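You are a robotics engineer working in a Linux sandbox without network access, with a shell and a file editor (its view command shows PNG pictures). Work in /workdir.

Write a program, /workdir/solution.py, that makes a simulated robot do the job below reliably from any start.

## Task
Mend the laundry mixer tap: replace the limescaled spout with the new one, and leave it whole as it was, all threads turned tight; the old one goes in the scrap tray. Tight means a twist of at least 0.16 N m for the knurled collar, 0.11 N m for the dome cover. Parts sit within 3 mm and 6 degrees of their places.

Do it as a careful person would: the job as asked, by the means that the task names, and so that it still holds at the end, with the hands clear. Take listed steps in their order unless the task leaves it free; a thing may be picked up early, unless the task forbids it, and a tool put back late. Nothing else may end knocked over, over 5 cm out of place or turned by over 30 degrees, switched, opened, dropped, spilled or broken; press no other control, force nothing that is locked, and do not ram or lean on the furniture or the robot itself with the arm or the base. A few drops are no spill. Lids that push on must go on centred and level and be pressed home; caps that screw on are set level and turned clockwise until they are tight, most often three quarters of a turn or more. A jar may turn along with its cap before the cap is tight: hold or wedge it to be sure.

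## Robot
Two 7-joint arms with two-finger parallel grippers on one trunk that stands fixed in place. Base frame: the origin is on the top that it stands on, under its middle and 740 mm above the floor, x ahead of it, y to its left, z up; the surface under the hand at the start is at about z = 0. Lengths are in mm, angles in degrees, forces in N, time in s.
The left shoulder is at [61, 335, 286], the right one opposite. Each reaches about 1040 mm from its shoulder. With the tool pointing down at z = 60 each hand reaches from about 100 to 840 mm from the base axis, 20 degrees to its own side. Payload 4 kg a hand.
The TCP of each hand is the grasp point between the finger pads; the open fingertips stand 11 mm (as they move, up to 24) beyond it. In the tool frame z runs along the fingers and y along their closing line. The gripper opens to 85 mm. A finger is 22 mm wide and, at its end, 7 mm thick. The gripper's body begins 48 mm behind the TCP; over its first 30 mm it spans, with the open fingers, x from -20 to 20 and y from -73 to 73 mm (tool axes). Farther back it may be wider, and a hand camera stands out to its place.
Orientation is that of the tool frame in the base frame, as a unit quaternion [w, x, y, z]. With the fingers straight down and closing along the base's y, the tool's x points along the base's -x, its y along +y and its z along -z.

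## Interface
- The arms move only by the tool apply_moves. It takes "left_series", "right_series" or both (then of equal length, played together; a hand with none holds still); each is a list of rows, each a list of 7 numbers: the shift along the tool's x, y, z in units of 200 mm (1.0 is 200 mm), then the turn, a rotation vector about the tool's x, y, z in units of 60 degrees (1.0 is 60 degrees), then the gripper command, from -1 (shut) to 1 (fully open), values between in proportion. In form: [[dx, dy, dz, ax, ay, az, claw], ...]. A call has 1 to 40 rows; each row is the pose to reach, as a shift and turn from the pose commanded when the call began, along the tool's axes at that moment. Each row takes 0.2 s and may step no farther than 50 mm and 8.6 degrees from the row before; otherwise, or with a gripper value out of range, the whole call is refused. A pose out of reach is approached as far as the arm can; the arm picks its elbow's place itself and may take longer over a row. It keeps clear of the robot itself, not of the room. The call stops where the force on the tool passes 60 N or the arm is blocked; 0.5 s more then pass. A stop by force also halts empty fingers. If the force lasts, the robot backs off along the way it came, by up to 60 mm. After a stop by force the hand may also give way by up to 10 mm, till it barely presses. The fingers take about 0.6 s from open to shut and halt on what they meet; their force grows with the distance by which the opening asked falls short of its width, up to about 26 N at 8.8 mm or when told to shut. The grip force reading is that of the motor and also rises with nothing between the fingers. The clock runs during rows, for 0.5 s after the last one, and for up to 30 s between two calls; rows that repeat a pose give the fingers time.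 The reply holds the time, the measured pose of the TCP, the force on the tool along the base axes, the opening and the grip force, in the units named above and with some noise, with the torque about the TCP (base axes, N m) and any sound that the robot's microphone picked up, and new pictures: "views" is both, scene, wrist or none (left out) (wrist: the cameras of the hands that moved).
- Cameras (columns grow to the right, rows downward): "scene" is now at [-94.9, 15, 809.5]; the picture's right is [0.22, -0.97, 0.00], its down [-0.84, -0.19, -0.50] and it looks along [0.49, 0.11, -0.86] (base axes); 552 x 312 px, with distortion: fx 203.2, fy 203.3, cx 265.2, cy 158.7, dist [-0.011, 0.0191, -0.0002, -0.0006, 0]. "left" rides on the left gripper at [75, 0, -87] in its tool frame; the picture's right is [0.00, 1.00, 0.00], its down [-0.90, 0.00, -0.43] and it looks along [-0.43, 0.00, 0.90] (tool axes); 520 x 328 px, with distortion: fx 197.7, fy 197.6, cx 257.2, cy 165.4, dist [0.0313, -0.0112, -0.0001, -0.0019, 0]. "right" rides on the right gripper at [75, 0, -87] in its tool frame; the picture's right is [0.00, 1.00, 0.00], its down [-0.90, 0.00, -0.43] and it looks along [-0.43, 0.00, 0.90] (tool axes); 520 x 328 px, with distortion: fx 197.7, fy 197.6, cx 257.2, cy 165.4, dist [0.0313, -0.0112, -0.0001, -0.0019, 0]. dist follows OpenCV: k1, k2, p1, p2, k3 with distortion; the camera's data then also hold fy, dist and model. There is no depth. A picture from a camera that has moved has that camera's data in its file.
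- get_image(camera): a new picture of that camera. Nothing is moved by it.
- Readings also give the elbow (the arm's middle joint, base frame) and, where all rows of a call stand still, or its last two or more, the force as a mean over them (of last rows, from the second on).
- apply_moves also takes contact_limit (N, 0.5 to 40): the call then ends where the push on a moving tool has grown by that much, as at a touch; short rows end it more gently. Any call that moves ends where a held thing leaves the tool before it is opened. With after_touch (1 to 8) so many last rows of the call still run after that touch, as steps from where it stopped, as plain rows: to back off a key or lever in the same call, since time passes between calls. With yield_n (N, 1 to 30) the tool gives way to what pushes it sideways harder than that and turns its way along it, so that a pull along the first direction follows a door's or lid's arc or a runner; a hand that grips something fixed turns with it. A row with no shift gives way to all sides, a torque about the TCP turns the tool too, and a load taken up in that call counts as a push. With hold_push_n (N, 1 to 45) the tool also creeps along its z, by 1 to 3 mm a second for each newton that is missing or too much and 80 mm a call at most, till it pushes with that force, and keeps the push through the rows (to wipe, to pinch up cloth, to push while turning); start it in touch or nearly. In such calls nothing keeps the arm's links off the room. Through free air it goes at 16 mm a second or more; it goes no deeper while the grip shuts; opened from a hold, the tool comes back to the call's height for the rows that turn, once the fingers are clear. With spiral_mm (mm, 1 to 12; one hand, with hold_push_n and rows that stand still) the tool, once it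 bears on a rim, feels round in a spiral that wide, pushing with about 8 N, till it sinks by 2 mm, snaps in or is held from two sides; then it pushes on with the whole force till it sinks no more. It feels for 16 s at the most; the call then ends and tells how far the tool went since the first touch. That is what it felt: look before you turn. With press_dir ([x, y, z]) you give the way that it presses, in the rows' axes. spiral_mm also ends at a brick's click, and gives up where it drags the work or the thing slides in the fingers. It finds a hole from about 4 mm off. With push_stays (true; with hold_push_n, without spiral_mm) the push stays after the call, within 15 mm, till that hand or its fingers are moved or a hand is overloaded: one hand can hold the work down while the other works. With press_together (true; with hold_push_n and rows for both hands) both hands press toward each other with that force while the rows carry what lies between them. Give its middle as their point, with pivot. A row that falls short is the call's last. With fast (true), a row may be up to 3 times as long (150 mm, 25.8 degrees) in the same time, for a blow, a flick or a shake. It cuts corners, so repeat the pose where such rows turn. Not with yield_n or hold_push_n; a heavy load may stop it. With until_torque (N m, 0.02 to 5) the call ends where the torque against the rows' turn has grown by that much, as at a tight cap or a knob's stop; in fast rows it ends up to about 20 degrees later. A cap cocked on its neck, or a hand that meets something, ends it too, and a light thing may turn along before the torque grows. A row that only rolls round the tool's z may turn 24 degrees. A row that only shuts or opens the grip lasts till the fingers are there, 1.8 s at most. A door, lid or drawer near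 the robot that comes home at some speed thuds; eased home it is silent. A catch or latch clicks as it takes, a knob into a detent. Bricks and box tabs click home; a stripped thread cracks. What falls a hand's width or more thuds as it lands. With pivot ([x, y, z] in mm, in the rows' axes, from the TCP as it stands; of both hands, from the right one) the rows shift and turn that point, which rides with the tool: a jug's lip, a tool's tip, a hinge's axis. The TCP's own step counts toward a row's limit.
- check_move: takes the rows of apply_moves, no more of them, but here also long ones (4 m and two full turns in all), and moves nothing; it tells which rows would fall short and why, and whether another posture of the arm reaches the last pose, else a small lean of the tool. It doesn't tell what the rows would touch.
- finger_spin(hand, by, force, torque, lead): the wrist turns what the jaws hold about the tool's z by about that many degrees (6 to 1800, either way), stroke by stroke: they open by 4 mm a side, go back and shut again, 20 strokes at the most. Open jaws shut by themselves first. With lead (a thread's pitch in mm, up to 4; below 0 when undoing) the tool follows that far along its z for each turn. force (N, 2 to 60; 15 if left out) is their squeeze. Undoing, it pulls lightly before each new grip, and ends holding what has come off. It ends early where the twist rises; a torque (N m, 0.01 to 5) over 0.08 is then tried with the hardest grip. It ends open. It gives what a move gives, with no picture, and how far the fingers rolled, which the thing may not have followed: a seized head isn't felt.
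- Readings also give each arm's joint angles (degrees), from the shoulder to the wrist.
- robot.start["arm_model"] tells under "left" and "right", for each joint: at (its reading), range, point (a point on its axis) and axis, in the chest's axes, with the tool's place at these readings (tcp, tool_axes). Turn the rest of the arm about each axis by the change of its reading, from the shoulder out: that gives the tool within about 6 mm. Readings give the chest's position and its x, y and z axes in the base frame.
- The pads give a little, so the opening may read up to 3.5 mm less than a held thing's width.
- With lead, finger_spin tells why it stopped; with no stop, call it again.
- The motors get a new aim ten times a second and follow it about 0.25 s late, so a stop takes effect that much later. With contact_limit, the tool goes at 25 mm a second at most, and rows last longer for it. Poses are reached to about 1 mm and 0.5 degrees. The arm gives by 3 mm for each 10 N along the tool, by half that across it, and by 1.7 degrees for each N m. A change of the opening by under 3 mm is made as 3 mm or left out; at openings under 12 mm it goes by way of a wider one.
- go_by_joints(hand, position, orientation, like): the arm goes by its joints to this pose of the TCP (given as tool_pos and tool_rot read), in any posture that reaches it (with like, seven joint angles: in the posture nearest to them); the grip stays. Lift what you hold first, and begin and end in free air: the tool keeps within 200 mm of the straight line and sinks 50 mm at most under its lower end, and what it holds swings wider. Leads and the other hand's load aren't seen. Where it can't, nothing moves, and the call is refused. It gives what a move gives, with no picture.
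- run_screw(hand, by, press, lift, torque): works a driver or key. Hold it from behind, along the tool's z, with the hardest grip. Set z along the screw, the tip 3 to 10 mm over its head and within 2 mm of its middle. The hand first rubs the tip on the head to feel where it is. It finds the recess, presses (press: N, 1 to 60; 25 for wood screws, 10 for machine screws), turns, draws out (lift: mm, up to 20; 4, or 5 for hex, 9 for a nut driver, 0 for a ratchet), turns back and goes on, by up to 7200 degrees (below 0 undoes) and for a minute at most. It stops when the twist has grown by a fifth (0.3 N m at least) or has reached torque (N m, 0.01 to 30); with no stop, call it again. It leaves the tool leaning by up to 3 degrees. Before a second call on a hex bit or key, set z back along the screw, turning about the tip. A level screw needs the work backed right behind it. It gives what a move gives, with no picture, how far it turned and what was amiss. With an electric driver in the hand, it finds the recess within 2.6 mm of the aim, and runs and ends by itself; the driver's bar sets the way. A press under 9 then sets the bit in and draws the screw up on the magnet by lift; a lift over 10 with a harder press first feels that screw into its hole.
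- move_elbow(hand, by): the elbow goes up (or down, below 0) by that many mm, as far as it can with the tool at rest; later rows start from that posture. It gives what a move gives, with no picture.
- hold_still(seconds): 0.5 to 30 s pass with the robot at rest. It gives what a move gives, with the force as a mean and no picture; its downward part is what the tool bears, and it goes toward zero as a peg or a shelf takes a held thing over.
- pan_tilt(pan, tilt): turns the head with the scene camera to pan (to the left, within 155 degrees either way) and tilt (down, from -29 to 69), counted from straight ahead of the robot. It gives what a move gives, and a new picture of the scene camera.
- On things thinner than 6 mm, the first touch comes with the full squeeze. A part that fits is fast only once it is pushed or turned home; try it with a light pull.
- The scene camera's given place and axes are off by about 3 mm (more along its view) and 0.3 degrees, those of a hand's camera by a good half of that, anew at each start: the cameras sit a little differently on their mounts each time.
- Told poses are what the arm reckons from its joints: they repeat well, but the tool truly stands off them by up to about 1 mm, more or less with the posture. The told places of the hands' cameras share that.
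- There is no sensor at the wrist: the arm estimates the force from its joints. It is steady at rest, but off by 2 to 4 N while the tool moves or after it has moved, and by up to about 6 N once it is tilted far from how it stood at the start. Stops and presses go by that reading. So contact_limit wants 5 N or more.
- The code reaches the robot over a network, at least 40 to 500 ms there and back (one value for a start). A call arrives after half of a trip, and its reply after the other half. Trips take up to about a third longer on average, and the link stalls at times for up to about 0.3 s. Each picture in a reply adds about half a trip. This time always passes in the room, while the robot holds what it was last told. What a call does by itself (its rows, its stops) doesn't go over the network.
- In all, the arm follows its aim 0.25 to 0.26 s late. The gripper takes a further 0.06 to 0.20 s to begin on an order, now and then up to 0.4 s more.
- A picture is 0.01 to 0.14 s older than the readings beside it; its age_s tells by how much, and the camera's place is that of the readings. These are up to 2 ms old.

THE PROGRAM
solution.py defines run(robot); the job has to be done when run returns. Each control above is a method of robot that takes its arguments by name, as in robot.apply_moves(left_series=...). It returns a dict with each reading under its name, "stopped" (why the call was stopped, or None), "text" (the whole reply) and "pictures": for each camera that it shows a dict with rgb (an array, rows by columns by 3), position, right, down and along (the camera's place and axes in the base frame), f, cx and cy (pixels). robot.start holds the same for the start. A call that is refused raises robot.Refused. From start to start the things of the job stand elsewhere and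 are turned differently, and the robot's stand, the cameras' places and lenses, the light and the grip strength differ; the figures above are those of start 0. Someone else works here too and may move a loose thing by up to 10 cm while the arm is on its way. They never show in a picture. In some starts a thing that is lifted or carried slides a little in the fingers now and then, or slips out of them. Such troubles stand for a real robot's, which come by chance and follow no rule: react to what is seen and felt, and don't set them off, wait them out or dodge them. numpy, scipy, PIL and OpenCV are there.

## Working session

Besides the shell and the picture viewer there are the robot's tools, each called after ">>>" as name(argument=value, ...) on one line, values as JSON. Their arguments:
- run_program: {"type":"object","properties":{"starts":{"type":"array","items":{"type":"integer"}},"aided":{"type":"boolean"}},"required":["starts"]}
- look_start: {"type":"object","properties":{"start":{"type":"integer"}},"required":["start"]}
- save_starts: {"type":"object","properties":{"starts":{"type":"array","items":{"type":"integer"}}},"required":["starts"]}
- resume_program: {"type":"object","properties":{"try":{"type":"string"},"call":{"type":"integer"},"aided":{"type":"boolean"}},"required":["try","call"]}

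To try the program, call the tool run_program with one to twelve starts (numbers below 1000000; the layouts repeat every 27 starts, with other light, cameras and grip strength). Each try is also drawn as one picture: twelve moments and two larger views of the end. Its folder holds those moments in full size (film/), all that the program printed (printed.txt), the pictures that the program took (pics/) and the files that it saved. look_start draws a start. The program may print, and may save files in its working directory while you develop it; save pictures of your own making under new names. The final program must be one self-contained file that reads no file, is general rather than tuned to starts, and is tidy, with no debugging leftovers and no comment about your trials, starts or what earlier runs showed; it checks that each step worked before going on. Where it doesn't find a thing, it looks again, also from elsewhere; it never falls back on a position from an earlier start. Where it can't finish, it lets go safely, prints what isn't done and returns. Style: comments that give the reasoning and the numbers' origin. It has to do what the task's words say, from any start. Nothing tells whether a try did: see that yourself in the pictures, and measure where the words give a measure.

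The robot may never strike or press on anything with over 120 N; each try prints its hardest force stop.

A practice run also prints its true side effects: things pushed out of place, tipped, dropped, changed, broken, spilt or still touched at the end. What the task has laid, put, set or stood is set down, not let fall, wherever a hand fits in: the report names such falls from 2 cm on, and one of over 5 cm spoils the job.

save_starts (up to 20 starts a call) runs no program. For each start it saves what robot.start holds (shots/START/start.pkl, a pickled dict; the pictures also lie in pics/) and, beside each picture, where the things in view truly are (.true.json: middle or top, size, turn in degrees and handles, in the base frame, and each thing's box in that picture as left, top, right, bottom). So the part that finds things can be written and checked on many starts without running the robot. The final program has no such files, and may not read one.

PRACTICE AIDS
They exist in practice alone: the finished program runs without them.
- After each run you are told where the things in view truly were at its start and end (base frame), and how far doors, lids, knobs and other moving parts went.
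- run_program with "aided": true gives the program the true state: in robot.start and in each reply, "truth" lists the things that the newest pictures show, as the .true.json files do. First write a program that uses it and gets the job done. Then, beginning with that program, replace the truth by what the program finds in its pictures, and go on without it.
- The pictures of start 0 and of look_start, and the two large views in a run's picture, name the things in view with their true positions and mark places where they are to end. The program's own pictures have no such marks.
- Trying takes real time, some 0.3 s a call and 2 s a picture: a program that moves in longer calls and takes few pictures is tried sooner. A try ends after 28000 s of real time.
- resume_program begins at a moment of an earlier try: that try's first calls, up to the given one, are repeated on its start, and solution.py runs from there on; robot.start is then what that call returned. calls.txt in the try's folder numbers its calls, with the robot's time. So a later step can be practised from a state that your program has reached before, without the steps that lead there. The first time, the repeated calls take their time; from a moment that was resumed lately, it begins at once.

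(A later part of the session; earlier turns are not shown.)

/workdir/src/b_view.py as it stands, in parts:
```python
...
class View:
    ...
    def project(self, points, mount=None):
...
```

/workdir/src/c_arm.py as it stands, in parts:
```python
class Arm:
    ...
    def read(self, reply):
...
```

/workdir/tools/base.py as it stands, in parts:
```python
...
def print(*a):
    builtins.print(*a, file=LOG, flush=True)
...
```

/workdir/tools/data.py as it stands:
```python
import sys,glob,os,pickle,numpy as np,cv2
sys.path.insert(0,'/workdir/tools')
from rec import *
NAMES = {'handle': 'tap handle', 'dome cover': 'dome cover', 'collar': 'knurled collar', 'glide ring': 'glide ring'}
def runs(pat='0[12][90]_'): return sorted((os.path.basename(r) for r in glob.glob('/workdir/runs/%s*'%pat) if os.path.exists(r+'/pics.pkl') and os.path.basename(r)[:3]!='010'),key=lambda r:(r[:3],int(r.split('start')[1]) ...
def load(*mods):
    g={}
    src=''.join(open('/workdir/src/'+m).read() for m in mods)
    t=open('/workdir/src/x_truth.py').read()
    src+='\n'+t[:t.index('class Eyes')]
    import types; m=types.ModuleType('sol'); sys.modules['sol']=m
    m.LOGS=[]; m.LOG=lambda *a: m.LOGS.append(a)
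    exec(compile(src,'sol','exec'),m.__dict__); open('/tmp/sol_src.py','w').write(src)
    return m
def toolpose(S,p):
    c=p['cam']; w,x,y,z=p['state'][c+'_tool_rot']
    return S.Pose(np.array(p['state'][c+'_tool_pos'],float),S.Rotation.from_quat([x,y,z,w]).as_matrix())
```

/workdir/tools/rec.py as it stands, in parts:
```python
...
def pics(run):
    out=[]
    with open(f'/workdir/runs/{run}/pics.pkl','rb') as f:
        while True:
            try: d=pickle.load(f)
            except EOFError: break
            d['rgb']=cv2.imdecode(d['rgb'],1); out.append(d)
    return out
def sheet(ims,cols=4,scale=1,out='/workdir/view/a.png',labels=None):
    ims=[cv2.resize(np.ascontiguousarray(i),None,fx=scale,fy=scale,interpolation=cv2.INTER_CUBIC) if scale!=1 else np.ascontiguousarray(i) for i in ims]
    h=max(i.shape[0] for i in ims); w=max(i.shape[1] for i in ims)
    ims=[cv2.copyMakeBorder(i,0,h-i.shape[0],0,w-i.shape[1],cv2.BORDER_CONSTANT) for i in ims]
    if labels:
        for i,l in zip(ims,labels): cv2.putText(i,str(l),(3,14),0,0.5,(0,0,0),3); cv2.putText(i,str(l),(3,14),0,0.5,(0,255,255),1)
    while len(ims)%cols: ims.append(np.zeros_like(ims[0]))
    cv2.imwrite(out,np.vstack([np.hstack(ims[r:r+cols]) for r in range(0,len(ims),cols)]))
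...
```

>>> run_program(starts=[0,1,2,3,4,5,6,7,9,10,11,12], aided=true)

```text
start 0: the program ran to its end; ended at 425 s after 221 calls; force stops 0; side effects: mixer old spout was dropped, not set down; picture: runs/026_start0/film.png
truly, at the start (base frame, mm): new spout middle [301.0, -201.0, 59.0], turned -109.0 degrees; glide ring middle [419.0, 0.0, 134.0], turned -90.0 degrees; knurled collar middle [420.0, 0.0, 145.0], turned -90.0 degrees; dome cover middle [420.0, 0.0, 160.0], turned -90.0 degrees; tap handle middle [382.0, 0.0, 190.0], turned -90.0 degrees; limescaled spout middle [341.0, 0.0, 117.0], turned -90.0 degrees; mixer scrap top [467.0, 304.0, 4.0], turned -59.0 degrees; spout stand middle [311.0, -204.0, 24.0], turned -109.0 degrees; leaflet middle [610.0, -319.0, 133.0], turned -88.0 degrees
truly, at the end (base frame, mm): new spout middle [313.0, -101.0, 19.0], turned 122.0 degrees; glide ring middle [364.0, 395.0, 4.0], turned 102.0 degrees; knurled collar middle [398.0, 46.0, 56.0], turned -104.0 degrees; dome cover middle [638.0, 214.0, 9.0], turned -121.0 degrees; tap handle middle [697.0, 9.0, 17.0], turned 11.0 degrees; limescaled spout middle [479.0, 324.0, 31.0], turned -55.0 degrees; spout stand middle [309.0, -209.0, 24.0], turned -111.0 degrees

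start 1: the program ran to its end; ended at 235 s after 128 calls; force stops 0; side effects: none; picture: runs/026_start1/film.png
truly, at the start (base frame, mm): new spout middle [327.0, -179.0, 59.0], turned -123.0 degrees; glide ring middle [369.0, 50.0, 134.0], turned -90.0 degrees; knurled collar middle [370.0, 50.0, 145.0], turned -90.0 degrees; dome cover middle [370.0, 50.0, 160.0], turned -90.0 degrees; tap handle middle [332.0, 50.0, 190.0], turned -90.0 degrees; limescaled spout middle [291.0, 50.0, 117.0], turned -90.0 degrees; mixer scrap top [319.0, 386.0, 4.0], turned -110.0 degrees; spout stand middle [336.0, -185.0, 24.0], turned -123.0 degrees; leaflet middle [616.0, -220.0, 133.0], turned -98.0 degrees; scrap tray middle [319.0, 386.0, 14.0], turned -110.0 degrees
truly, at the end (base frame, mm): new spout middle [327.0, -179.0, 59.0], turned -123.0 degrees; glide ring middle [369.0, 50.0, 134.0], turned -90.0 degrees; knurled collar middle [370.0, 50.0, 145.0], turned -90.0 degrees; dome cover middle [370.0, 50.0, 163.0], turned -87.0 degrees; tap handle middle [522.0, -58.0, 17.0], turned -79.0 degrees; limescaled spout middle [291.0, 50.0, 117.0], turned -90.0 degrees; mixer scrap top [319.0, 386.0, 4.0], turned -110.0 degrees; spout stand middle [336.0, -185.0, 24.0], turned -123.0 degrees; leaflet middle [616.0, -220.0, 133.0], turned -98.0 degrees; scrap tray middle [319.0, 386.0, 14.0], turned -110.0 degrees

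start 2: the program ran to its end; ended at 498 s after 243 calls; force stops 0; side effects: mixer old spout was dropped, not set down; picture: runs/026_start2/film.png
truly, at the start (base frame, mm): new spout middle [276.0, -236.0, 59.0], turned -116.0 degrees; glide ring middle [419.0, -50.0, 134.0], turned -90.0 degrees; knurled collar middle [420.0, -50.0, 145.0], turned -90.0 degrees; dome cover middle [420.0, -50.0, 160.0], turned -90.0 degrees; tap handle middle [382.0, -50.0, 190.0], turned -90.0 degrees; limescaled spout middle [341.0, -50.0, 117.0], turned -90.0 degrees; mixer scrap top [337.0, 257.0, 4.0], turned -106.0 degrees; scrap tray middle [337.0, 257.0, 14.0], turned -106.0 degrees
truly, at the end (base frame, mm): new spout middle [276.0, -236.0, 59.0], turned -116.0 degrees; glide ring middle [626.0, -63.0, 4.0], turned -119.0 degrees; knurled collar middle [276.0, 105.0, 6.0], turned -40.0 degrees; dome cover middle [502.0, 136.0, 9.0], turned -1.0 degrees; tap handle middle [673.0, 4.0, 14.0], turned -141.0 degrees; limescaled spout middle [357.0, 248.0, 31.0], turned -120.0 degrees; mixer scrap top [343.0, 254.0, 4.0], turned -107.0 degrees; spout stand middle [286.0, -241.0, 24.0], turned -116.0 degrees; leaflet middle [588.0, -394.0, 133.0], turned -107.0 degrees

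start 3: the program ran to its end; ended at 440 s after 236 calls; force stops 0; side effects: mixer old spout was dropped, not set down; picture: runs/026_start3/film.png
truly, at the start (base frame, mm): new spout middle [371.0, -235.0, 59.0], turned -97.0 degrees; glide ring middle [419.0, -50.0, 134.0], turned -90.0 degrees; knurled collar middle [420.0, -50.0, 145.0], turned -90.0 degrees; dome cover middle [420.0, -50.0, 160.0], turned -90.0 degrees; tap handle middle [382.0, -50.0, 190.0], turned -90.0 degrees; limescaled spout middle [341.0, -50.0, 117.0], turned -90.0 degrees; mixer scrap top [272.0, 163.0, 4.0], turned -72.0 degrees; scrap tray middle [272.0, 163.0, 14.0], turned -72.0 degrees; spout stand middle [381.0, -237.0, 24.0], turned -97.0 degrees
truly, at the end (base frame, mm): new spout middle [372.0, -235.0, 59.0], turned -96.0 degrees; glide ring middle [542.0, -36.0, 4.0], turned -87.0 degrees; knurled collar middle [497.0, 102.0, 6.0], turned -27.0 degrees; dome cover middle [457.0, 177.0, 9.0], turned 5.0 degrees; tap handle middle [693.0, 17.0, 14.0], turned -121.0 degrees; limescaled spout middle [290.0, 184.0, 31.0], turned -74.0 degrees; mixer scrap top [272.0, 163.0, 4.0], turned -72.0 degrees; spout stand middle [381.0, -237.0, 24.0], turned -97.0 degrees; leaflet middle [680.0, -359.0, 133.0], turned -98.0 degrees

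start 4: the program ran to its end; ended at 444 s after 237 calls; force stops 0; side effects: mixer old spout was dropped, not set down; picture: runs/026_start4/film.png
truly, at the start (base frame, mm): new spout middle [411.0, -256.0, 59.0], turned -121.0 degrees; glide ring middle [419.0, -50.0, 134.0], turned -90.0 degrees; knurled collar middle [420.0, -50.0, 145.0], turned -90.0 degrees; dome cover middle [420.0, -50.0, 160.0], turned -90.0 degrees; tap handle middle [382.0, -50.0, 190.0], turned -90.0 degrees; limescaled spout middle [341.0, -50.0, 117.0], turned -90.0 degrees; mixer scrap top [274.0, 266.0, 4.0], turned -101.0 degrees; spout stand middle [420.0, -262.0, 24.0], turned -121.0 degrees; scrap tray middle [274.0, 266.0, 14.0], turned -101.0 degrees
truly, at the end (base frame, mm): new spout middle [449.0, -187.0, 19.0], turned -9.0 degrees; glide ring middle [259.0, 90.0, 4.0], turned -97.0 degrees; knurled collar middle [600.0, 199.0, 6.0], turned -2.0 degrees; dome cover middle [463.0, 120.0, 9.0], turned 7.0 degrees; tap handle middle [700.0, 18.0, 14.0], turned -123.0 degrees; limescaled spout middle [282.0, 205.0, 31.0], turned -97.0 degrees; mixer scrap top [274.0, 265.0, 4.0], turned -101.0 degrees; spout stand middle [415.0, -276.0, 24.0], turned -114.0 degrees; leaflet middle [704.0, -233.0, 133.0], turned -90.0 degrees

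start 5: the program ran to its end; ended at 466 s after 236 calls; force stops 0; side effects: mixer old spout was dropped, not set down; picture: runs/026_start5/film.png
truly, at the start (base frame, mm): new spout middle [290.0, -263.0, 59.0], turned -79.0 degrees; glide ring middle [269.0, -100.0, 134.0], turned -90.0 degrees; knurled collar middle [270.0, -100.0, 145.0], turned -90.0 degrees; dome cover middle [270.0, -100.0, 160.0], turned -90.0 degrees; tap handle middle [232.0, -100.0, 190.0], turned -90.0 degrees; limescaled spout middle [191.0, -100.0, 117.0], turned -90.0 degrees; mixer scrap top [268.0, 165.0, 4.0], turned -97.0 degrees; scrap tray middle [268.0, 165.0, 14.0], turned -97.0 degrees
truly, at the end (base frame, mm): new spout middle [187.0, -99.0, 161.0], turned -91.0 degrees; glide ring middle [545.0, 87.0, 4.0], turned -45.0 degrees; knurled collar middle [541.0, 19.0, 6.0], turned -103.0 degrees; dome cover middle [478.0, 119.0, 9.0], turned 16.0 degrees; tap handle middle [425.0, -207.0, 14.0], turned -142.0 degrees; limescaled spout middle [296.0, 165.0, 31.0], turned -103.0 degrees; mixer scrap top [274.0, 165.0, 4.0], turned -98.0 degrees; scrap tray middle [274.0, 165.0, 14.0], turned -98.0 degrees; spout stand middle [300.0, -262.0, 24.0], turned -79.0 degrees; leaflet middle [566.0, -395.0, 133.0], turned -90.0 degrees

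start 6: the program ran to its end; ended at 447 s after 197 calls; force stops 0; side effects: none; picture: runs/026_start6/film.png
truly, at the start (base frame, mm): new spout middle [304.0, -239.0, 59.0], turned -98.0 degrees; glide ring middle [419.0, -50.0, 134.0], turned -90.0 degrees; knurled collar middle [420.0, -50.0, 145.0], turned -90.0 degrees; dome cover middle [420.0, -50.0, 160.0], turned -90.0 degrees; tap handle middle [382.0, -50.0, 190.0], turned -90.0 degrees; limescaled spout middle [341.0, -50.0, 117.0], turned -90.0 degrees; mixer scrap top [475.0, 285.0, 4.0], turned -68.0 degrees; spout stand middle [315.0, -240.0, 24.0], turned -98.0 degrees; leaflet middle [678.0, -353.0, 133.0], turned -96.0 degrees
truly, at the end (base frame, mm): new spout middle [304.0, -239.0, 59.0], turned -98.0 degrees; glide ring middle [524.0, 115.0, 4.0], turned -91.0 degrees; knurled collar middle [444.0, -338.0, 6.0], turned -68.0 degrees; dome cover middle [779.0, 28.0, 9.0], turned -165.0 degrees; tap handle middle [429.0, 243.0, 24.0], turned 147.0 degrees; limescaled spout middle [342.0, -52.0, 117.0], turned -88.0 degrees; mixer scrap top [476.0, 286.0, 4.0], turned -68.0 degrees; spout stand middle [315.0, -240.0, 24.0], turned -98.0 degrees; leaflet middle [678.0, -353.0, 133.0], turned -96.0 degrees

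start 7: the program ran to its end; ended at 446 s after 230 calls; force stops 0; side effects: mixer old spout was dropped, not set down; picture: runs/026_start7/film.png
truly, at the start (base frame, mm): new spout middle [346.0, -219.0, 59.0], turned -119.0 degrees; glide ring middle [319.0, 0.0, 134.0], turned -90.0 degrees; knurled collar middle [320.0, 0.0, 145.0], turned -90.0 degrees; dome cover middle [320.0, 0.0, 160.0], turned -90.0 degrees; tap handle middle [282.0, 0.0, 190.0], turned -90.0 degrees; limescaled spout middle [241.0, 0.0, 117.0], turned -90.0 degrees; mixer scrap top [355.0, 260.0, 4.0], turned -79.0 degrees; spout stand middle [355.0, -224.0, 24.0], turned -119.0 degrees; leaflet middle [590.0, -247.0, 133.0], turned -89.0 degrees; scrap tray middle [355.0, 260.0, 14.0], turned -79.0 degrees
truly, at the end (base frame, mm): new spout middle [346.0, -219.0, 59.0], turned -119.0 degrees; glide ring middle [358.0, 56.0, 54.0], turned -82.0 degrees; knurled collar middle [573.0, 238.0, 6.0], turned 6.0 degrees; dome cover middle [452.0, 61.0, 9.0], turned 3.0 degrees; tap handle middle [602.0, 80.0, 20.0], turned 150.0 degrees; limescaled spout middle [364.0, 263.0, 31.0], turned -78.0 degrees; mixer scrap top [357.0, 262.0, 4.0], turned -79.0 degrees; spout stand middle [355.0, -224.0, 24.0], turned -119.0 degrees; leaflet middle [590.0, -247.0, 133.0], turned -89.0 degrees

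start 9: the program ran to its end; ended at 460 s after 247 calls; force stops 0; side effects: mixer old spout was dropped, not set down; picture: runs/026_start9/film.png
truly, at the start (base frame, mm): new spout middle [456.0, -264.0, 59.0], turned -88.0 degrees; glide ring middle [419.0, -50.0, 134.0], turned -90.0 degrees; knurled collar middle [420.0, -50.0, 145.0], turned -90.0 degrees; dome cover middle [420.0, -50.0, 160.0], turned -90.0 degrees; tap handle middle [382.0, -50.0, 190.0], turned -90.0 degrees; limescaled spout middle [341.0, -50.0, 117.0], turned -90.0 degrees; mixer scrap top [287.0, 184.0, 4.0], turned -93.0 degrees; scrap tray middle [287.0, 184.0, 14.0], turned -93.0 degrees
truly, at the end (base frame, mm): new spout middle [459.0, -264.0, 59.0], turned -87.0 degrees; glide ring middle [545.0, 47.0, 4.0], turned 5.0 degrees; knurled collar middle [586.0, -37.0, 6.0], turned -23.0 degrees; dome cover middle [543.0, 213.0, 9.0], turned 4.0 degrees; tap handle middle [534.0, 112.0, 20.0], turned -121.0 degrees; limescaled spout middle [309.0, 179.0, 31.0], turned -105.0 degrees; mixer scrap top [295.0, 182.0, 4.0], turned -93.0 degrees; spout stand middle [468.0, -264.0, 24.0], turned -88.0 degrees; leaflet middle [700.0, -345.0, 133.0], turned -91.0 degrees

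start 10: the program ran to its end; ended at 537 s after 247 calls; force stops 0; side effects: mixer old spout was dropped, not set down; mixer handle was dropped, not set down; mixer collar was dropped, not set down; picture: runs/026_start10/film.png
truly, at the start (base frame, mm): new spout middle [559.0, 226.0, 59.0], turned 8.0 degrees; glide ring middle [305.0, 120.0, 134.0], turned 45.0 degrees; knurled collar middle [304.0, 120.0, 145.0], turned 45.0 degrees; dome cover middle [304.0, 120.0, 160.0], turned 45.0 degrees; tap handle middle [331.0, 93.0, 190.0], turned 45.0 degrees; limescaled spout middle [360.0, 65.0, 117.0], turned 45.0 degrees; mixer scrap top [211.0, -211.0, 4.0], turned 25.0 degrees
truly, at the end (base frame, mm): new spout middle [397.0, 75.0, 51.0], turned -153.0 degrees; glide ring middle [586.0, -102.0, 4.0], turned -22.0 degrees; knurled collar middle [308.0, -24.0, 6.0], turned -105.0 degrees; dome cover middle [401.0, -49.0, 9.0], turned -6.0 degrees; tap handle middle [282.0, -94.0, 28.0], turned -19.0 degrees; limescaled spout middle [285.0, -63.0, 19.0], turned 167.0 degrees; mixer scrap top [209.0, -215.0, 4.0], turned 26.0 degrees; spout stand middle [557.0, 237.0, 24.0], turned 8.0 degrees; scrap tray middle [209.0, -215.0, 14.0], turned 26.0 degrees

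start 11: the program ran to its end; ended at 465 s after 246 calls; force stops 0; side effects: mixer old spout was dropped, not set down; picture: runs/026_start11/film.png
truly, at the start (base frame, mm): new spout middle [436.0, -227.0, 59.0], turned -101.0 degrees; glide ring middle [419.0, -50.0, 134.0], turned -90.0 degrees; knurled collar middle [420.0, -50.0, 145.0], turned -90.0 degrees; dome cover middle [420.0, -50.0, 160.0], turned -90.0 degrees; tap handle middle [382.0, -50.0, 190.0], turned -90.0 degrees; limescaled spout middle [341.0, -50.0, 117.0], turned -90.0 degrees; mixer scrap top [366.0, 188.0, 4.0], turned -62.0 degrees; scrap tray middle [366.0, 188.0, 14.0], turned -62.0 degrees
truly, at the end (base frame, mm): new spout middle [437.0, -226.0, 59.0], turned -100.0 degrees; glide ring middle [501.0, 124.0, 4.0], turned -73.0 degrees; knurled collar middle [565.0, -44.0, 6.0], turned -22.0 degrees; dome cover middle [565.0, 249.0, 9.0], turned -5.0 degrees; tap handle middle [653.0, -17.0, 14.0], turned -121.0 degrees; limescaled spout middle [389.0, 192.0, 31.0], turned -72.0 degrees; mixer scrap top [370.0, 187.0, 4.0], turned -62.0 degrees; spout stand middle [448.0, -229.0, 24.0], turned -101.0 degrees; leaflet middle [700.0, -364.0, 133.0], turned -84.0 degrees

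start 12: the program ran to its end; ended at 439 s after 247 calls; force stops 0; side effects: mixer collar was dropped, not set down; mixer old spout was dropped, not set down; mixer handle was dropped, not set down; picture: runs/026_start12/film.png
truly, at the start (base frame, mm): new spout middle [298.0, -245.0, 59.0], turned -120.0 degrees; glide ring middle [369.0, -50.0, 134.0], turned -90.0 degrees; knurled collar middle [370.0, -50.0, 145.0], turned -90.0 degrees; dome cover middle [370.0, -50.0, 160.0], turned -90.0 degrees; tap handle middle [332.0, -50.0, 190.0], turned -90.0 degrees; limescaled spout middle [291.0, -50.0, 117.0], turned -90.0 degrees; mixer scrap top [459.0, 174.0, 4.0], turned -122.0 degrees; scrap tray middle [459.0, 174.0, 14.0], turned -122.0 degrees; spout stand middle [307.0, -250.0, 24.0], turned -120.0 degrees
truly, at the end (base frame, mm): new spout middle [283.0, -49.0, 150.0], turned -91.0 degrees; glide ring middle [427.0, -274.0, 16.0], turned 69.0 degrees; knurled collar middle [360.0, -203.0, 6.0], turned 152.0 degrees; dome cover middle [569.0, -473.0, 22.0], turned 93.0 degrees; tap handle middle [300.0, 210.0, 14.0], turned -29.0 degrees; limescaled spout middle [252.0, 50.0, 46.0], turned 18.0 degrees; mixer scrap top [461.0, 176.0, 4.0], turned -123.0 degrees; spout stand middle [307.0, -250.0, 24.0], turned -120.0 degrees; scrap tray middle [461.0, 176.0, 14.0], turned -123.0 degrees
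```

```bash
cd /workdir && cat > /tmp/l1.py <<'E'
import glob,re,sys
rows={}
for r in sorted(glob.glob('/workdir/runs/%s_*'%sys.argv[1]),key=lambda r:int(r.split('start')[1])):
    L=open(r+'/log.txt').read().split('\n')
    D=[l[12:] for l in L if l.startswith('DROP')]
    T=[l for l in L if l.startswith('TROUBLE')]
    if T: print(r[-8:],T)
    k=0
    for l in L:
        if l.startswith('LANDED'):
            name=re.match(r'LANDED (.*?) (\{|None)',l).group(1); t=eval(l[8+len(name):])
            rows.setdefault(name,[]).append((r.split('start')[1],D[k] if k<len(D) else None,t and (t['centre'],t['yaw'],t['tilt'],t['foot_top_z']))); k+=1
for n,v in rows.items():
    print(n)
    for x in v: print('   ',*x)
E
python /tmp/l1.py 026
```

```text
6_start1 ['TROUBLE it slipped out of the fingers']
6_start2 ['TROUBLE the left arm did not arrive: out of reach']
6_start3 ['TROUBLE the left arm did not arrive: out of reach']
6_start4 ['TROUBLE the left arm did not arrive: out of reach']
6_start6 ['TROUBLE the right arm could not rise', 'TROUBLE the left arm did not arrive: out of reach', 'TROUBLE the left arm could not rise']
tap handle
    0 [590.  79. 156.] ([697.0, 9.0, 17.0], 11.0, 88, [-14.0, 48.0])
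    1 [540. 131. 234.] ([522.0, -58.0, 17.0], -79.0, 88, [-14.0, 48.0])
    2 [579.  79. 131.] ([673.0, 4.0, 14.0], -141.0, 174, [-13.0, 40.0])
    3 [571.  90. 157.] ([693.0, 17.0, 14.0], -121.0, 174, [-13.0, 40.0])
    4 [570.  90. 235.] ([700.0, 18.0, 14.0], -123.0, 174, [-13.0, 40.0])
    5 [437. -71. 235.] ([425.0, -207.0, 14.0], -142.0, 174, [-13.0, 40.0])
    6 [310. 131. 235.] ([429.0, 243.0, 24.0], 147.0, 0, [4.0, 44.0])
    7 [480.  89. 236.] ([602.0, 80.0, 20.0], 150.0, 0, [0.0, 40.0])
    9 [570.  90.  78.] ([534.0, 112.0, 20.0], -121.0, 0, [0.0, 40.0])
    10 [ 366. -142.  131.] ([282.0, -94.0, 28.0], -19.0, 89, [-4.0, 60.0])
    11 [590.  69. 235.] ([653.0, -17.0, 14.0], -121.0, 174, [-13.0, 40.0])
    12 [270. 119. 130.] ([300.0, 210.0, 14.0], -29.0, 174, [-13.0, 40.0])
dome cover
    0 [641. 218. 127.] ([638.0, 214.0, 9.0], -121.0, 0, [0.0, 18.0])
    1 None ([370.0, 50.0, 163.0], -87.0, 0, [154.0, 172.0])
    2 [556. 211. 232.] ([502.0, 136.0, 9.0], -1.0, 0, [0.0, 18.0])
    3 [470. 240. 233.] ([457.0, 177.0, 9.0], 5.0, 0, [0.0, 18.0])
    4 [483. 221. 233.] ([463.0, 120.0, 9.0], 7.0, 0, [0.0, 18.0])
    5 [482. 118. 232.] ([478.0, 119.0, 9.0], 16.0, 0, [0.0, 18.0])
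    6 [516. -32. 233.] ([779.0, 28.0, 9.0], -165.0, 0, [0.0, 18.0])
    7 [532. 102. 232.] ([452.0, 61.0, 9.0], 3.0, 0, [0.0, 18.0])
    9 [550. 230. 233.] ([543.0, 213.0, 9.0], 4.0, 0, [0.0, 18.0])
    10 [ 443. -108.  233.] ([401.0, -49.0, 9.0], -6.0, 0, [0.0, 18.0])
    11 [620. 179. 233.] ([565.0, 249.0, 9.0], -5.0, 0, [0.0, 18.0])
    12 [ 390. -166.  233.] ([569.0, -473.0, 22.0], 93.0, 42, [-4.0, 48.0])
knurled collar
    0 [345. 111. 233.] ([398.0, 46.0, 56.0], -104.0, 0, [50.0, 62.0])
    1 None ([370.0, 50.0, 145.0], -90.0, 0, [139.0, 151.0])
    2 [270. 108. 127.] ([276.0, 105.0, 6.0], -40.0, 0, [0.0, 12.0])
    3 [564. 151. 234.] ([497.0, 102.0, 6.0], -27.0, 180, [0.0, 12.0])
    4 [599. 200. 154.] ([600.0, 199.0, 6.0], -2.0, 0, [0.0, 12.0])
    5 [551.   8. 232.] ([541.0, 19.0, 6.0], -103.0, 0, [0.0, 12.0])
    6 [ 450. -382.  233.] ([444.0, -338.0, 6.0], -68.0, 0, [0.0, 12.0])
    7 [580. 240. 232.] ([573.0, 238.0, 6.0], 6.0, 0, [0.0, 12.0])
    9 [581. -31. 101.] ([586.0, -37.0, 6.0], -23.0, 0, [0.0, 12.0])
    10 [300.  16. 232.] ([308.0, -24.0, 6.0], -105.0, 0, [0.0, 12.0])
    11 [580. -41. 232.] ([565.0, -44.0, 6.0], -22.0, 0, [0.0, 12.0])
    12 [ 365. -176.  232.] ([360.0, -203.0, 6.0], 152.0, 0, [0.0, 12.0])
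glide ring
    0 [382. 440. 231.] ([364.0, 395.0, 4.0], 102.0, 180, [0.0, 8.0])
    1 None ([369.0, 50.0, 134.0], -90.0, 1, [130.0, 139.0])
    2 [553. -42. 231.] ([626.0, -63.0, 4.0], -119.0, 180, [0.0, 8.0])
    3 [580. -31. 232.] ([542.0, -36.0, 4.0], -87.0, 0, [0.0, 8.0])
    4 [280. 100. 101.] ([259.0, 90.0, 4.0], -97.0, 0, [0.0, 8.0])
    5 [581. 108. 233.] ([545.0, 87.0, 4.0], -45.0, 0, [0.0, 8.0])
    6 [530. 131. 231.] ([524.0, 115.0, 4.0], -91.0, 0, [0.0, 8.0])
    7 [427. 146. 232.] ([358.0, 56.0, 54.0], -82.0, 0, [50.0, 58.0])
    9 [520.  55. 232.] ([545.0, 47.0, 4.0], 5.0, 180, [0.0, 8.0])
    10 [586. -79. 231.] ([586.0, -102.0, 4.0], -22.0, 180, [0.0, 8.0])
    11 [544. 224. 232.] ([501.0, 124.0, 4.0], -73.0, 0, [0.0, 8.0])
    12 [ 438. -349.  232.] ([427.0, -274.0, 16.0], 69.0, 150, [-5.0, 36.0])
limescaled spout
    0 [473. 310. 260.] ([479.0, 324.0, 31.0], -55.0, 12, [-27.0, 89.0])
    1 None ([291.0, 50.0, 117.0], -90.0, 1, [77.0, 158.0])
    2 [340. 256. 160.] ([357.0, 248.0, 31.0], -120.0, 12, [-28.0, 89.0])
    3 [277. 168. 260.] ([290.0, 184.0, 31.0], -74.0, 12, [-27.0, 89.0])
    4 [277. 265. 259.] ([282.0, 205.0, 31.0], -97.0, 12, [-28.0, 89.0])
    5 [272. 166. 260.] ([296.0, 165.0, 31.0], -103.0, 12, [-27.0, 89.0])
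    6 None ([342.0, -52.0, 117.0], -88.0, 1, [77.0, 158.0])
    7 [362. 261. 159.] ([364.0, 263.0, 31.0], -78.0, 12, [-27.0, 89.0])
    9 [294. 186. 110.] ([309.0, 179.0, 31.0], -105.0, 12, [-27.0, 89.0])
    10 [315.   2. 260.] ([285.0, -63.0, 19.0], 167.0, 92, [-14.0, 51.0])
    11 [372. 191. 185.] ([389.0, 192.0, 31.0], -72.0, 12, [-27.0, 89.0])
    12 [375.  48. 260.] ([252.0, 50.0, 46.0], 18.0, 96, [-19.0, 110.0])
new spout
    0 [355.  -1. 241.] ([313.0, -101.0, 19.0], 122.0, 92, [-14.0, 51.0])
    1 None ([327.0, -179.0, 59.0], -123.0, 0, [20.0, 97.0])
    2 None ([276.0, -236.0, 59.0], -116.0, 0, [20.0, 97.0])
    3 [ 384. -237.  120.] ([372.0, -235.0, 59.0], -96.0, 0, [20.0, 97.0])
    4 [ 390. -157.  260.] ([449.0, -187.0, 19.0], -9.0, 90, [-13.0, 50.0])
    5 [ 204. -100.  260.] ([187.0, -99.0, 161.0], -91.0, 10, [104.0, 217.0])
    6 None ([304.0, -239.0, 59.0], -98.0, 0, [20.0, 97.0])
    7 None ([346.0, -219.0, 59.0], -119.0, 0, [20.0, 97.0])
    9 [ 469. -264.  190.] ([459.0, -264.0, 59.0], -87.0, 0, [20.0, 97.0])
    10 [349.  74. 261.] ([397.0, 75.0, 51.0], -153.0, 154, [-19.0, 120.0])
    11 [ 449. -230.  253.] ([437.0, -226.0, 59.0], -100.0, 0, [20.0, 97.0])
    12 None ([283.0, -49.0, 150.0], -91.0, 25, [71.0, 228.0])
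```

```bash
cd /workdir
cat > /tmp/v2.py <<'E'
import sys,re; sys.path.insert(0,'/workdir/tools')
from data import *
S=load('a_head.py','b_view.py','b_things.py')
def landed(run):
    out={}; cur=None
    for l in open(f'/workdir/runs/{run}/log.txt'):
        if l.startswith('LANDED'):
            name=re.match(r'LANDED (.*?) (\{|None)',l).group(1); cur=out[name]=[eval(l[8+len(name):]),[]]
        elif cur and ' pic ' in l: cur[1].append(int(l[1:].split()[0]))
    ps={p['n']:p for p in pics(run)}
    return {k:(t,[ps[n] for n in ns]) for k,(t,ns) in out.items()}
def crop(p,c,r=50,scale=4):
    v=S.View(p); c=v.project(np.array([c],float))[0]
    M=np.array([[scale,0,-(c[0]-r)*scale],[0,scale,-(c[1]-r)*scale]])
    return cv2.warpAffine(p['rgb'][:,:,::-1],M,(2*r*scale,2*r*scale),flags=cv2.INTER_CUBIC)
if __name__=='__main__':
    ims=[];lab=[]
    for s,n in [(0,'tap handle'),(1,'tap handle'),(5,'tap handle'),(12,'tap handle'),(11,'tap handle'),(9,'tap handle')]:
        t,ps=landed('026_start%d'%s)[n]
        for p in ps[1:3]: ims.append(crop(p,t['centre'])); lab.append('%d %s %d'%(s,n,t['tilt']))
    sheet(ims,4,labels=lab)
E
python /tmp/v2.py
```

```text
(no output)
```

View /workdir/view/a.png

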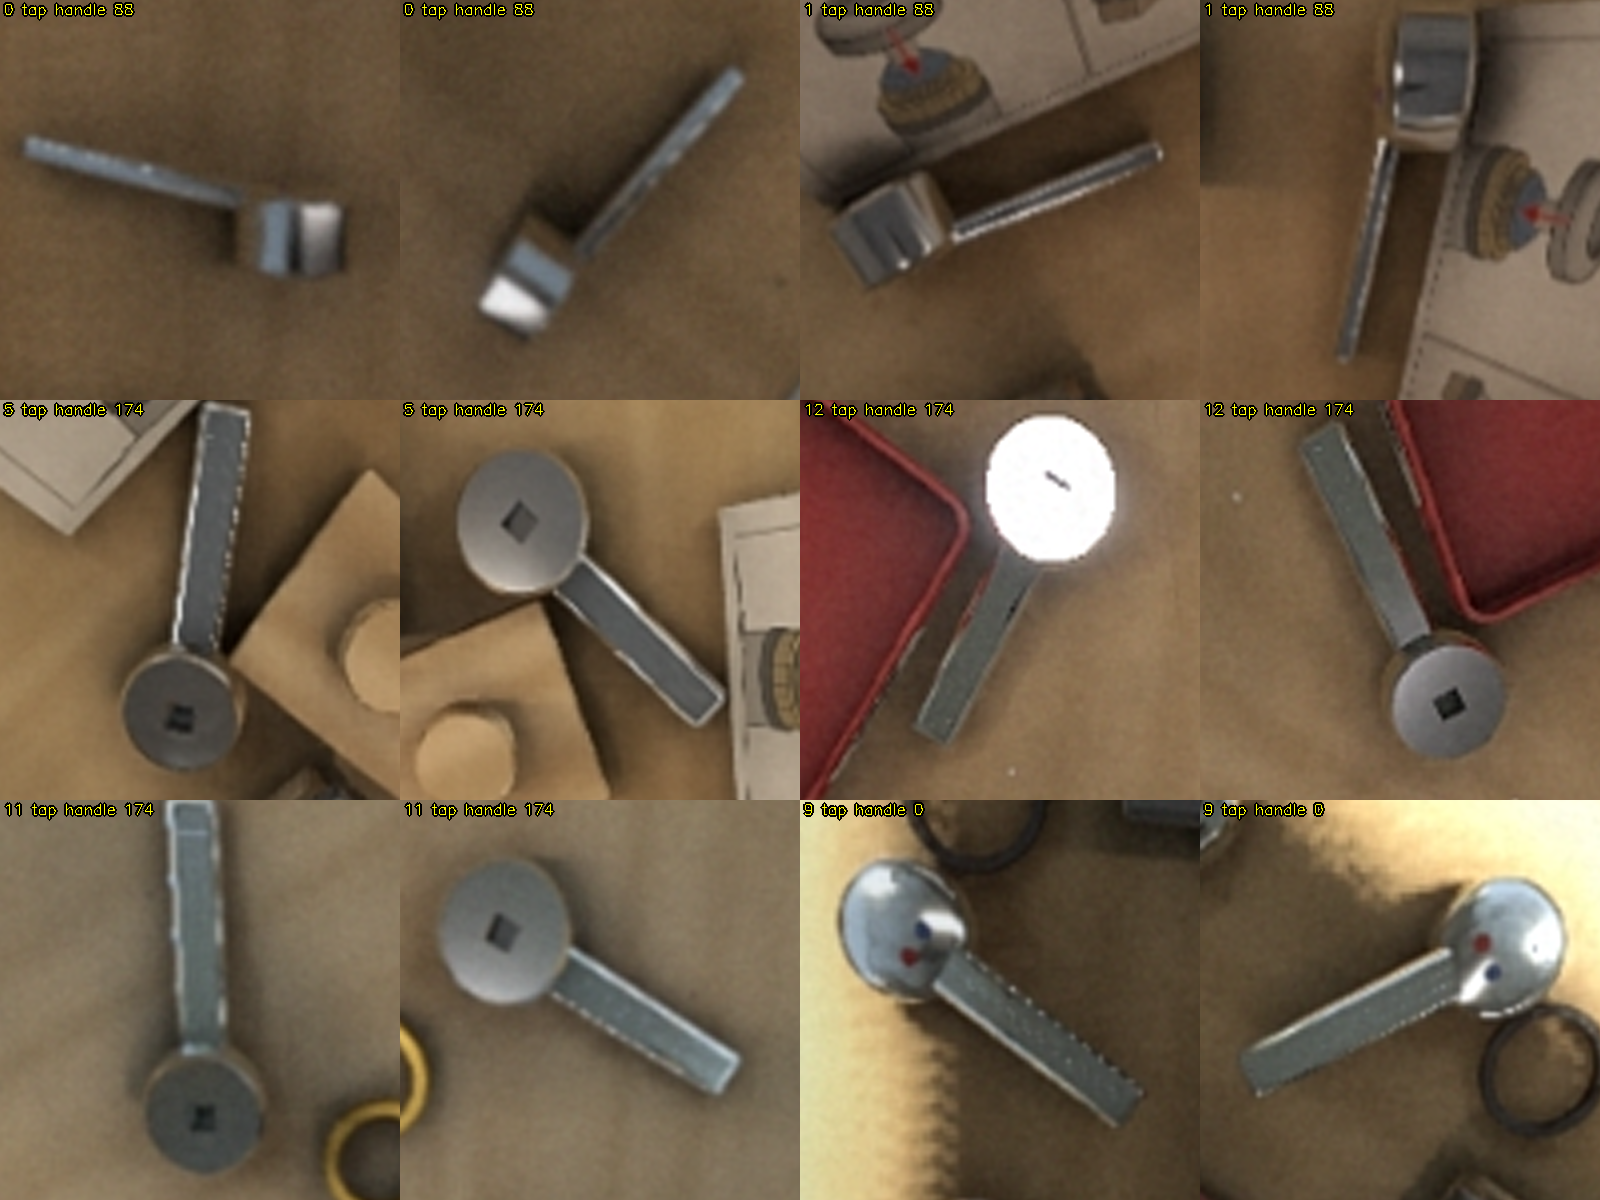

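```bash
cd /workdir && cat > /tmp/v3.py <<'E'
import sys; sys.path.insert(0,'/tmp')
from v2 import *
ims=[];lab=[]
for s,n in [(3,'knurled collar'),(4,'knurled collar'),(0,'knurled collar'),(9,'glide ring'),(7,'glide ring'),(12,'glide ring'),(12,'dome cover'),(6,'dome cover')]:
    t,ps=landed('026_start%d'%s)[n]
    for p in ps[1:2]: ims.append(crop(p,t['centre'],33,6)); lab.append('%d %s %d'%(s,n,t['tilt']))
for s,n in [(0,'new spout'),(4,'new spout'),(5,'new spout'),(10,'new spout'),(12,'new spout'),(10,'limescaled spout'),(12,'limescaled spout'),(4,'limescaled spout')]:
    t,ps=landed('026_start%d'%s)[n]
    for p in ps[0:1]: ims.append(crop(p,t['centre'],99,2)); lab.append('%d %s %d'%(s,n,t['tilt']))
sheet(ims,4,labels=lab)
E
python /tmp/v3.py; grep -B6 -m1 TROUBLE runs/026_start6/log.txt | cut -c1-330;  grep -B2 -m1 TROUBLE runs/026_start2/log.txt | cut -c1-330
```

```text
#150 t340 r call<move<go<travel p 530.4 130.9 230.4 h 44.7 tl -0.1 -0.1 F -0.8 1.3 0.2 Mz 0.10 w 59.5 g 0 J 40 56 -19 32 16 94 -5 heard: thud
#151 t342 r call<move<go<travel p 530.4 130.7 230.8 h 44.7 tl 0.0 -0.1 F -0.3 0.6 0.2 Mz 0.09 w 0.0 g 28 J 40 56 -19 32 16 93 -5
DROP forced [530. 131. 231.]
#152 t343 r call<jaws p 530.4 130.7 230.7 h 44.7 tl 0.0 -0.1 F -0.3 0.6 0.2 Mz 0.09 w 70.5 g 0 J 40 56 -19 32 16 93 -5
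#153 t345 r call<move<rise p 530.3 130.8 300.6 h 44.7 tl 0.1 -0.1 F -0.3 -0.3 -0.4 Mz -0.12 w 70.5 g 0 J 44 62 -17 5 17 113 -1
#154 t352 r call<move<rise<travel p 530.7 131.5 318.3 h 44.6 tl 1.2 1.0 F -0.9 0.3 0.1 Mz -0.12 w 70.5 g 0 J 44 62 -30 1 30 115 -0 right hand out of reach, approached as far as the arm can: row 1 (row 1: joint 3, 4, 5, 6 at its end (1 is at the shoulder); short by 12.0 mm and 2.0 degrees)
TROUBLE the right arm could not rise
#199 t408 l call<jaws p 299.5 439.5 420.6 h 23.9 tl 0.0 -0.2 F 2.3 -1.7 -1.0 Mz -0.02 w 85.3 g 0 J 26 -11 40 93 7 95 -10
#200 t413 l call<move<go<travel p 653.8 43.4 301.7 h -25.7 tl 0.1 0.2 F -0.3 -0.8 -2.6 Mz 0.02 w 85.3 g 0 J 26 62 20 2 -19 115 0 left hand out of reach, approached as far as the arm can: row 19 (row 19: joint 4, 6 at its end (1 is at the shoulder); short by 10.0 mm and 1.0 degrees)
TROUBLE the left arm did not arrive: out of reach
```

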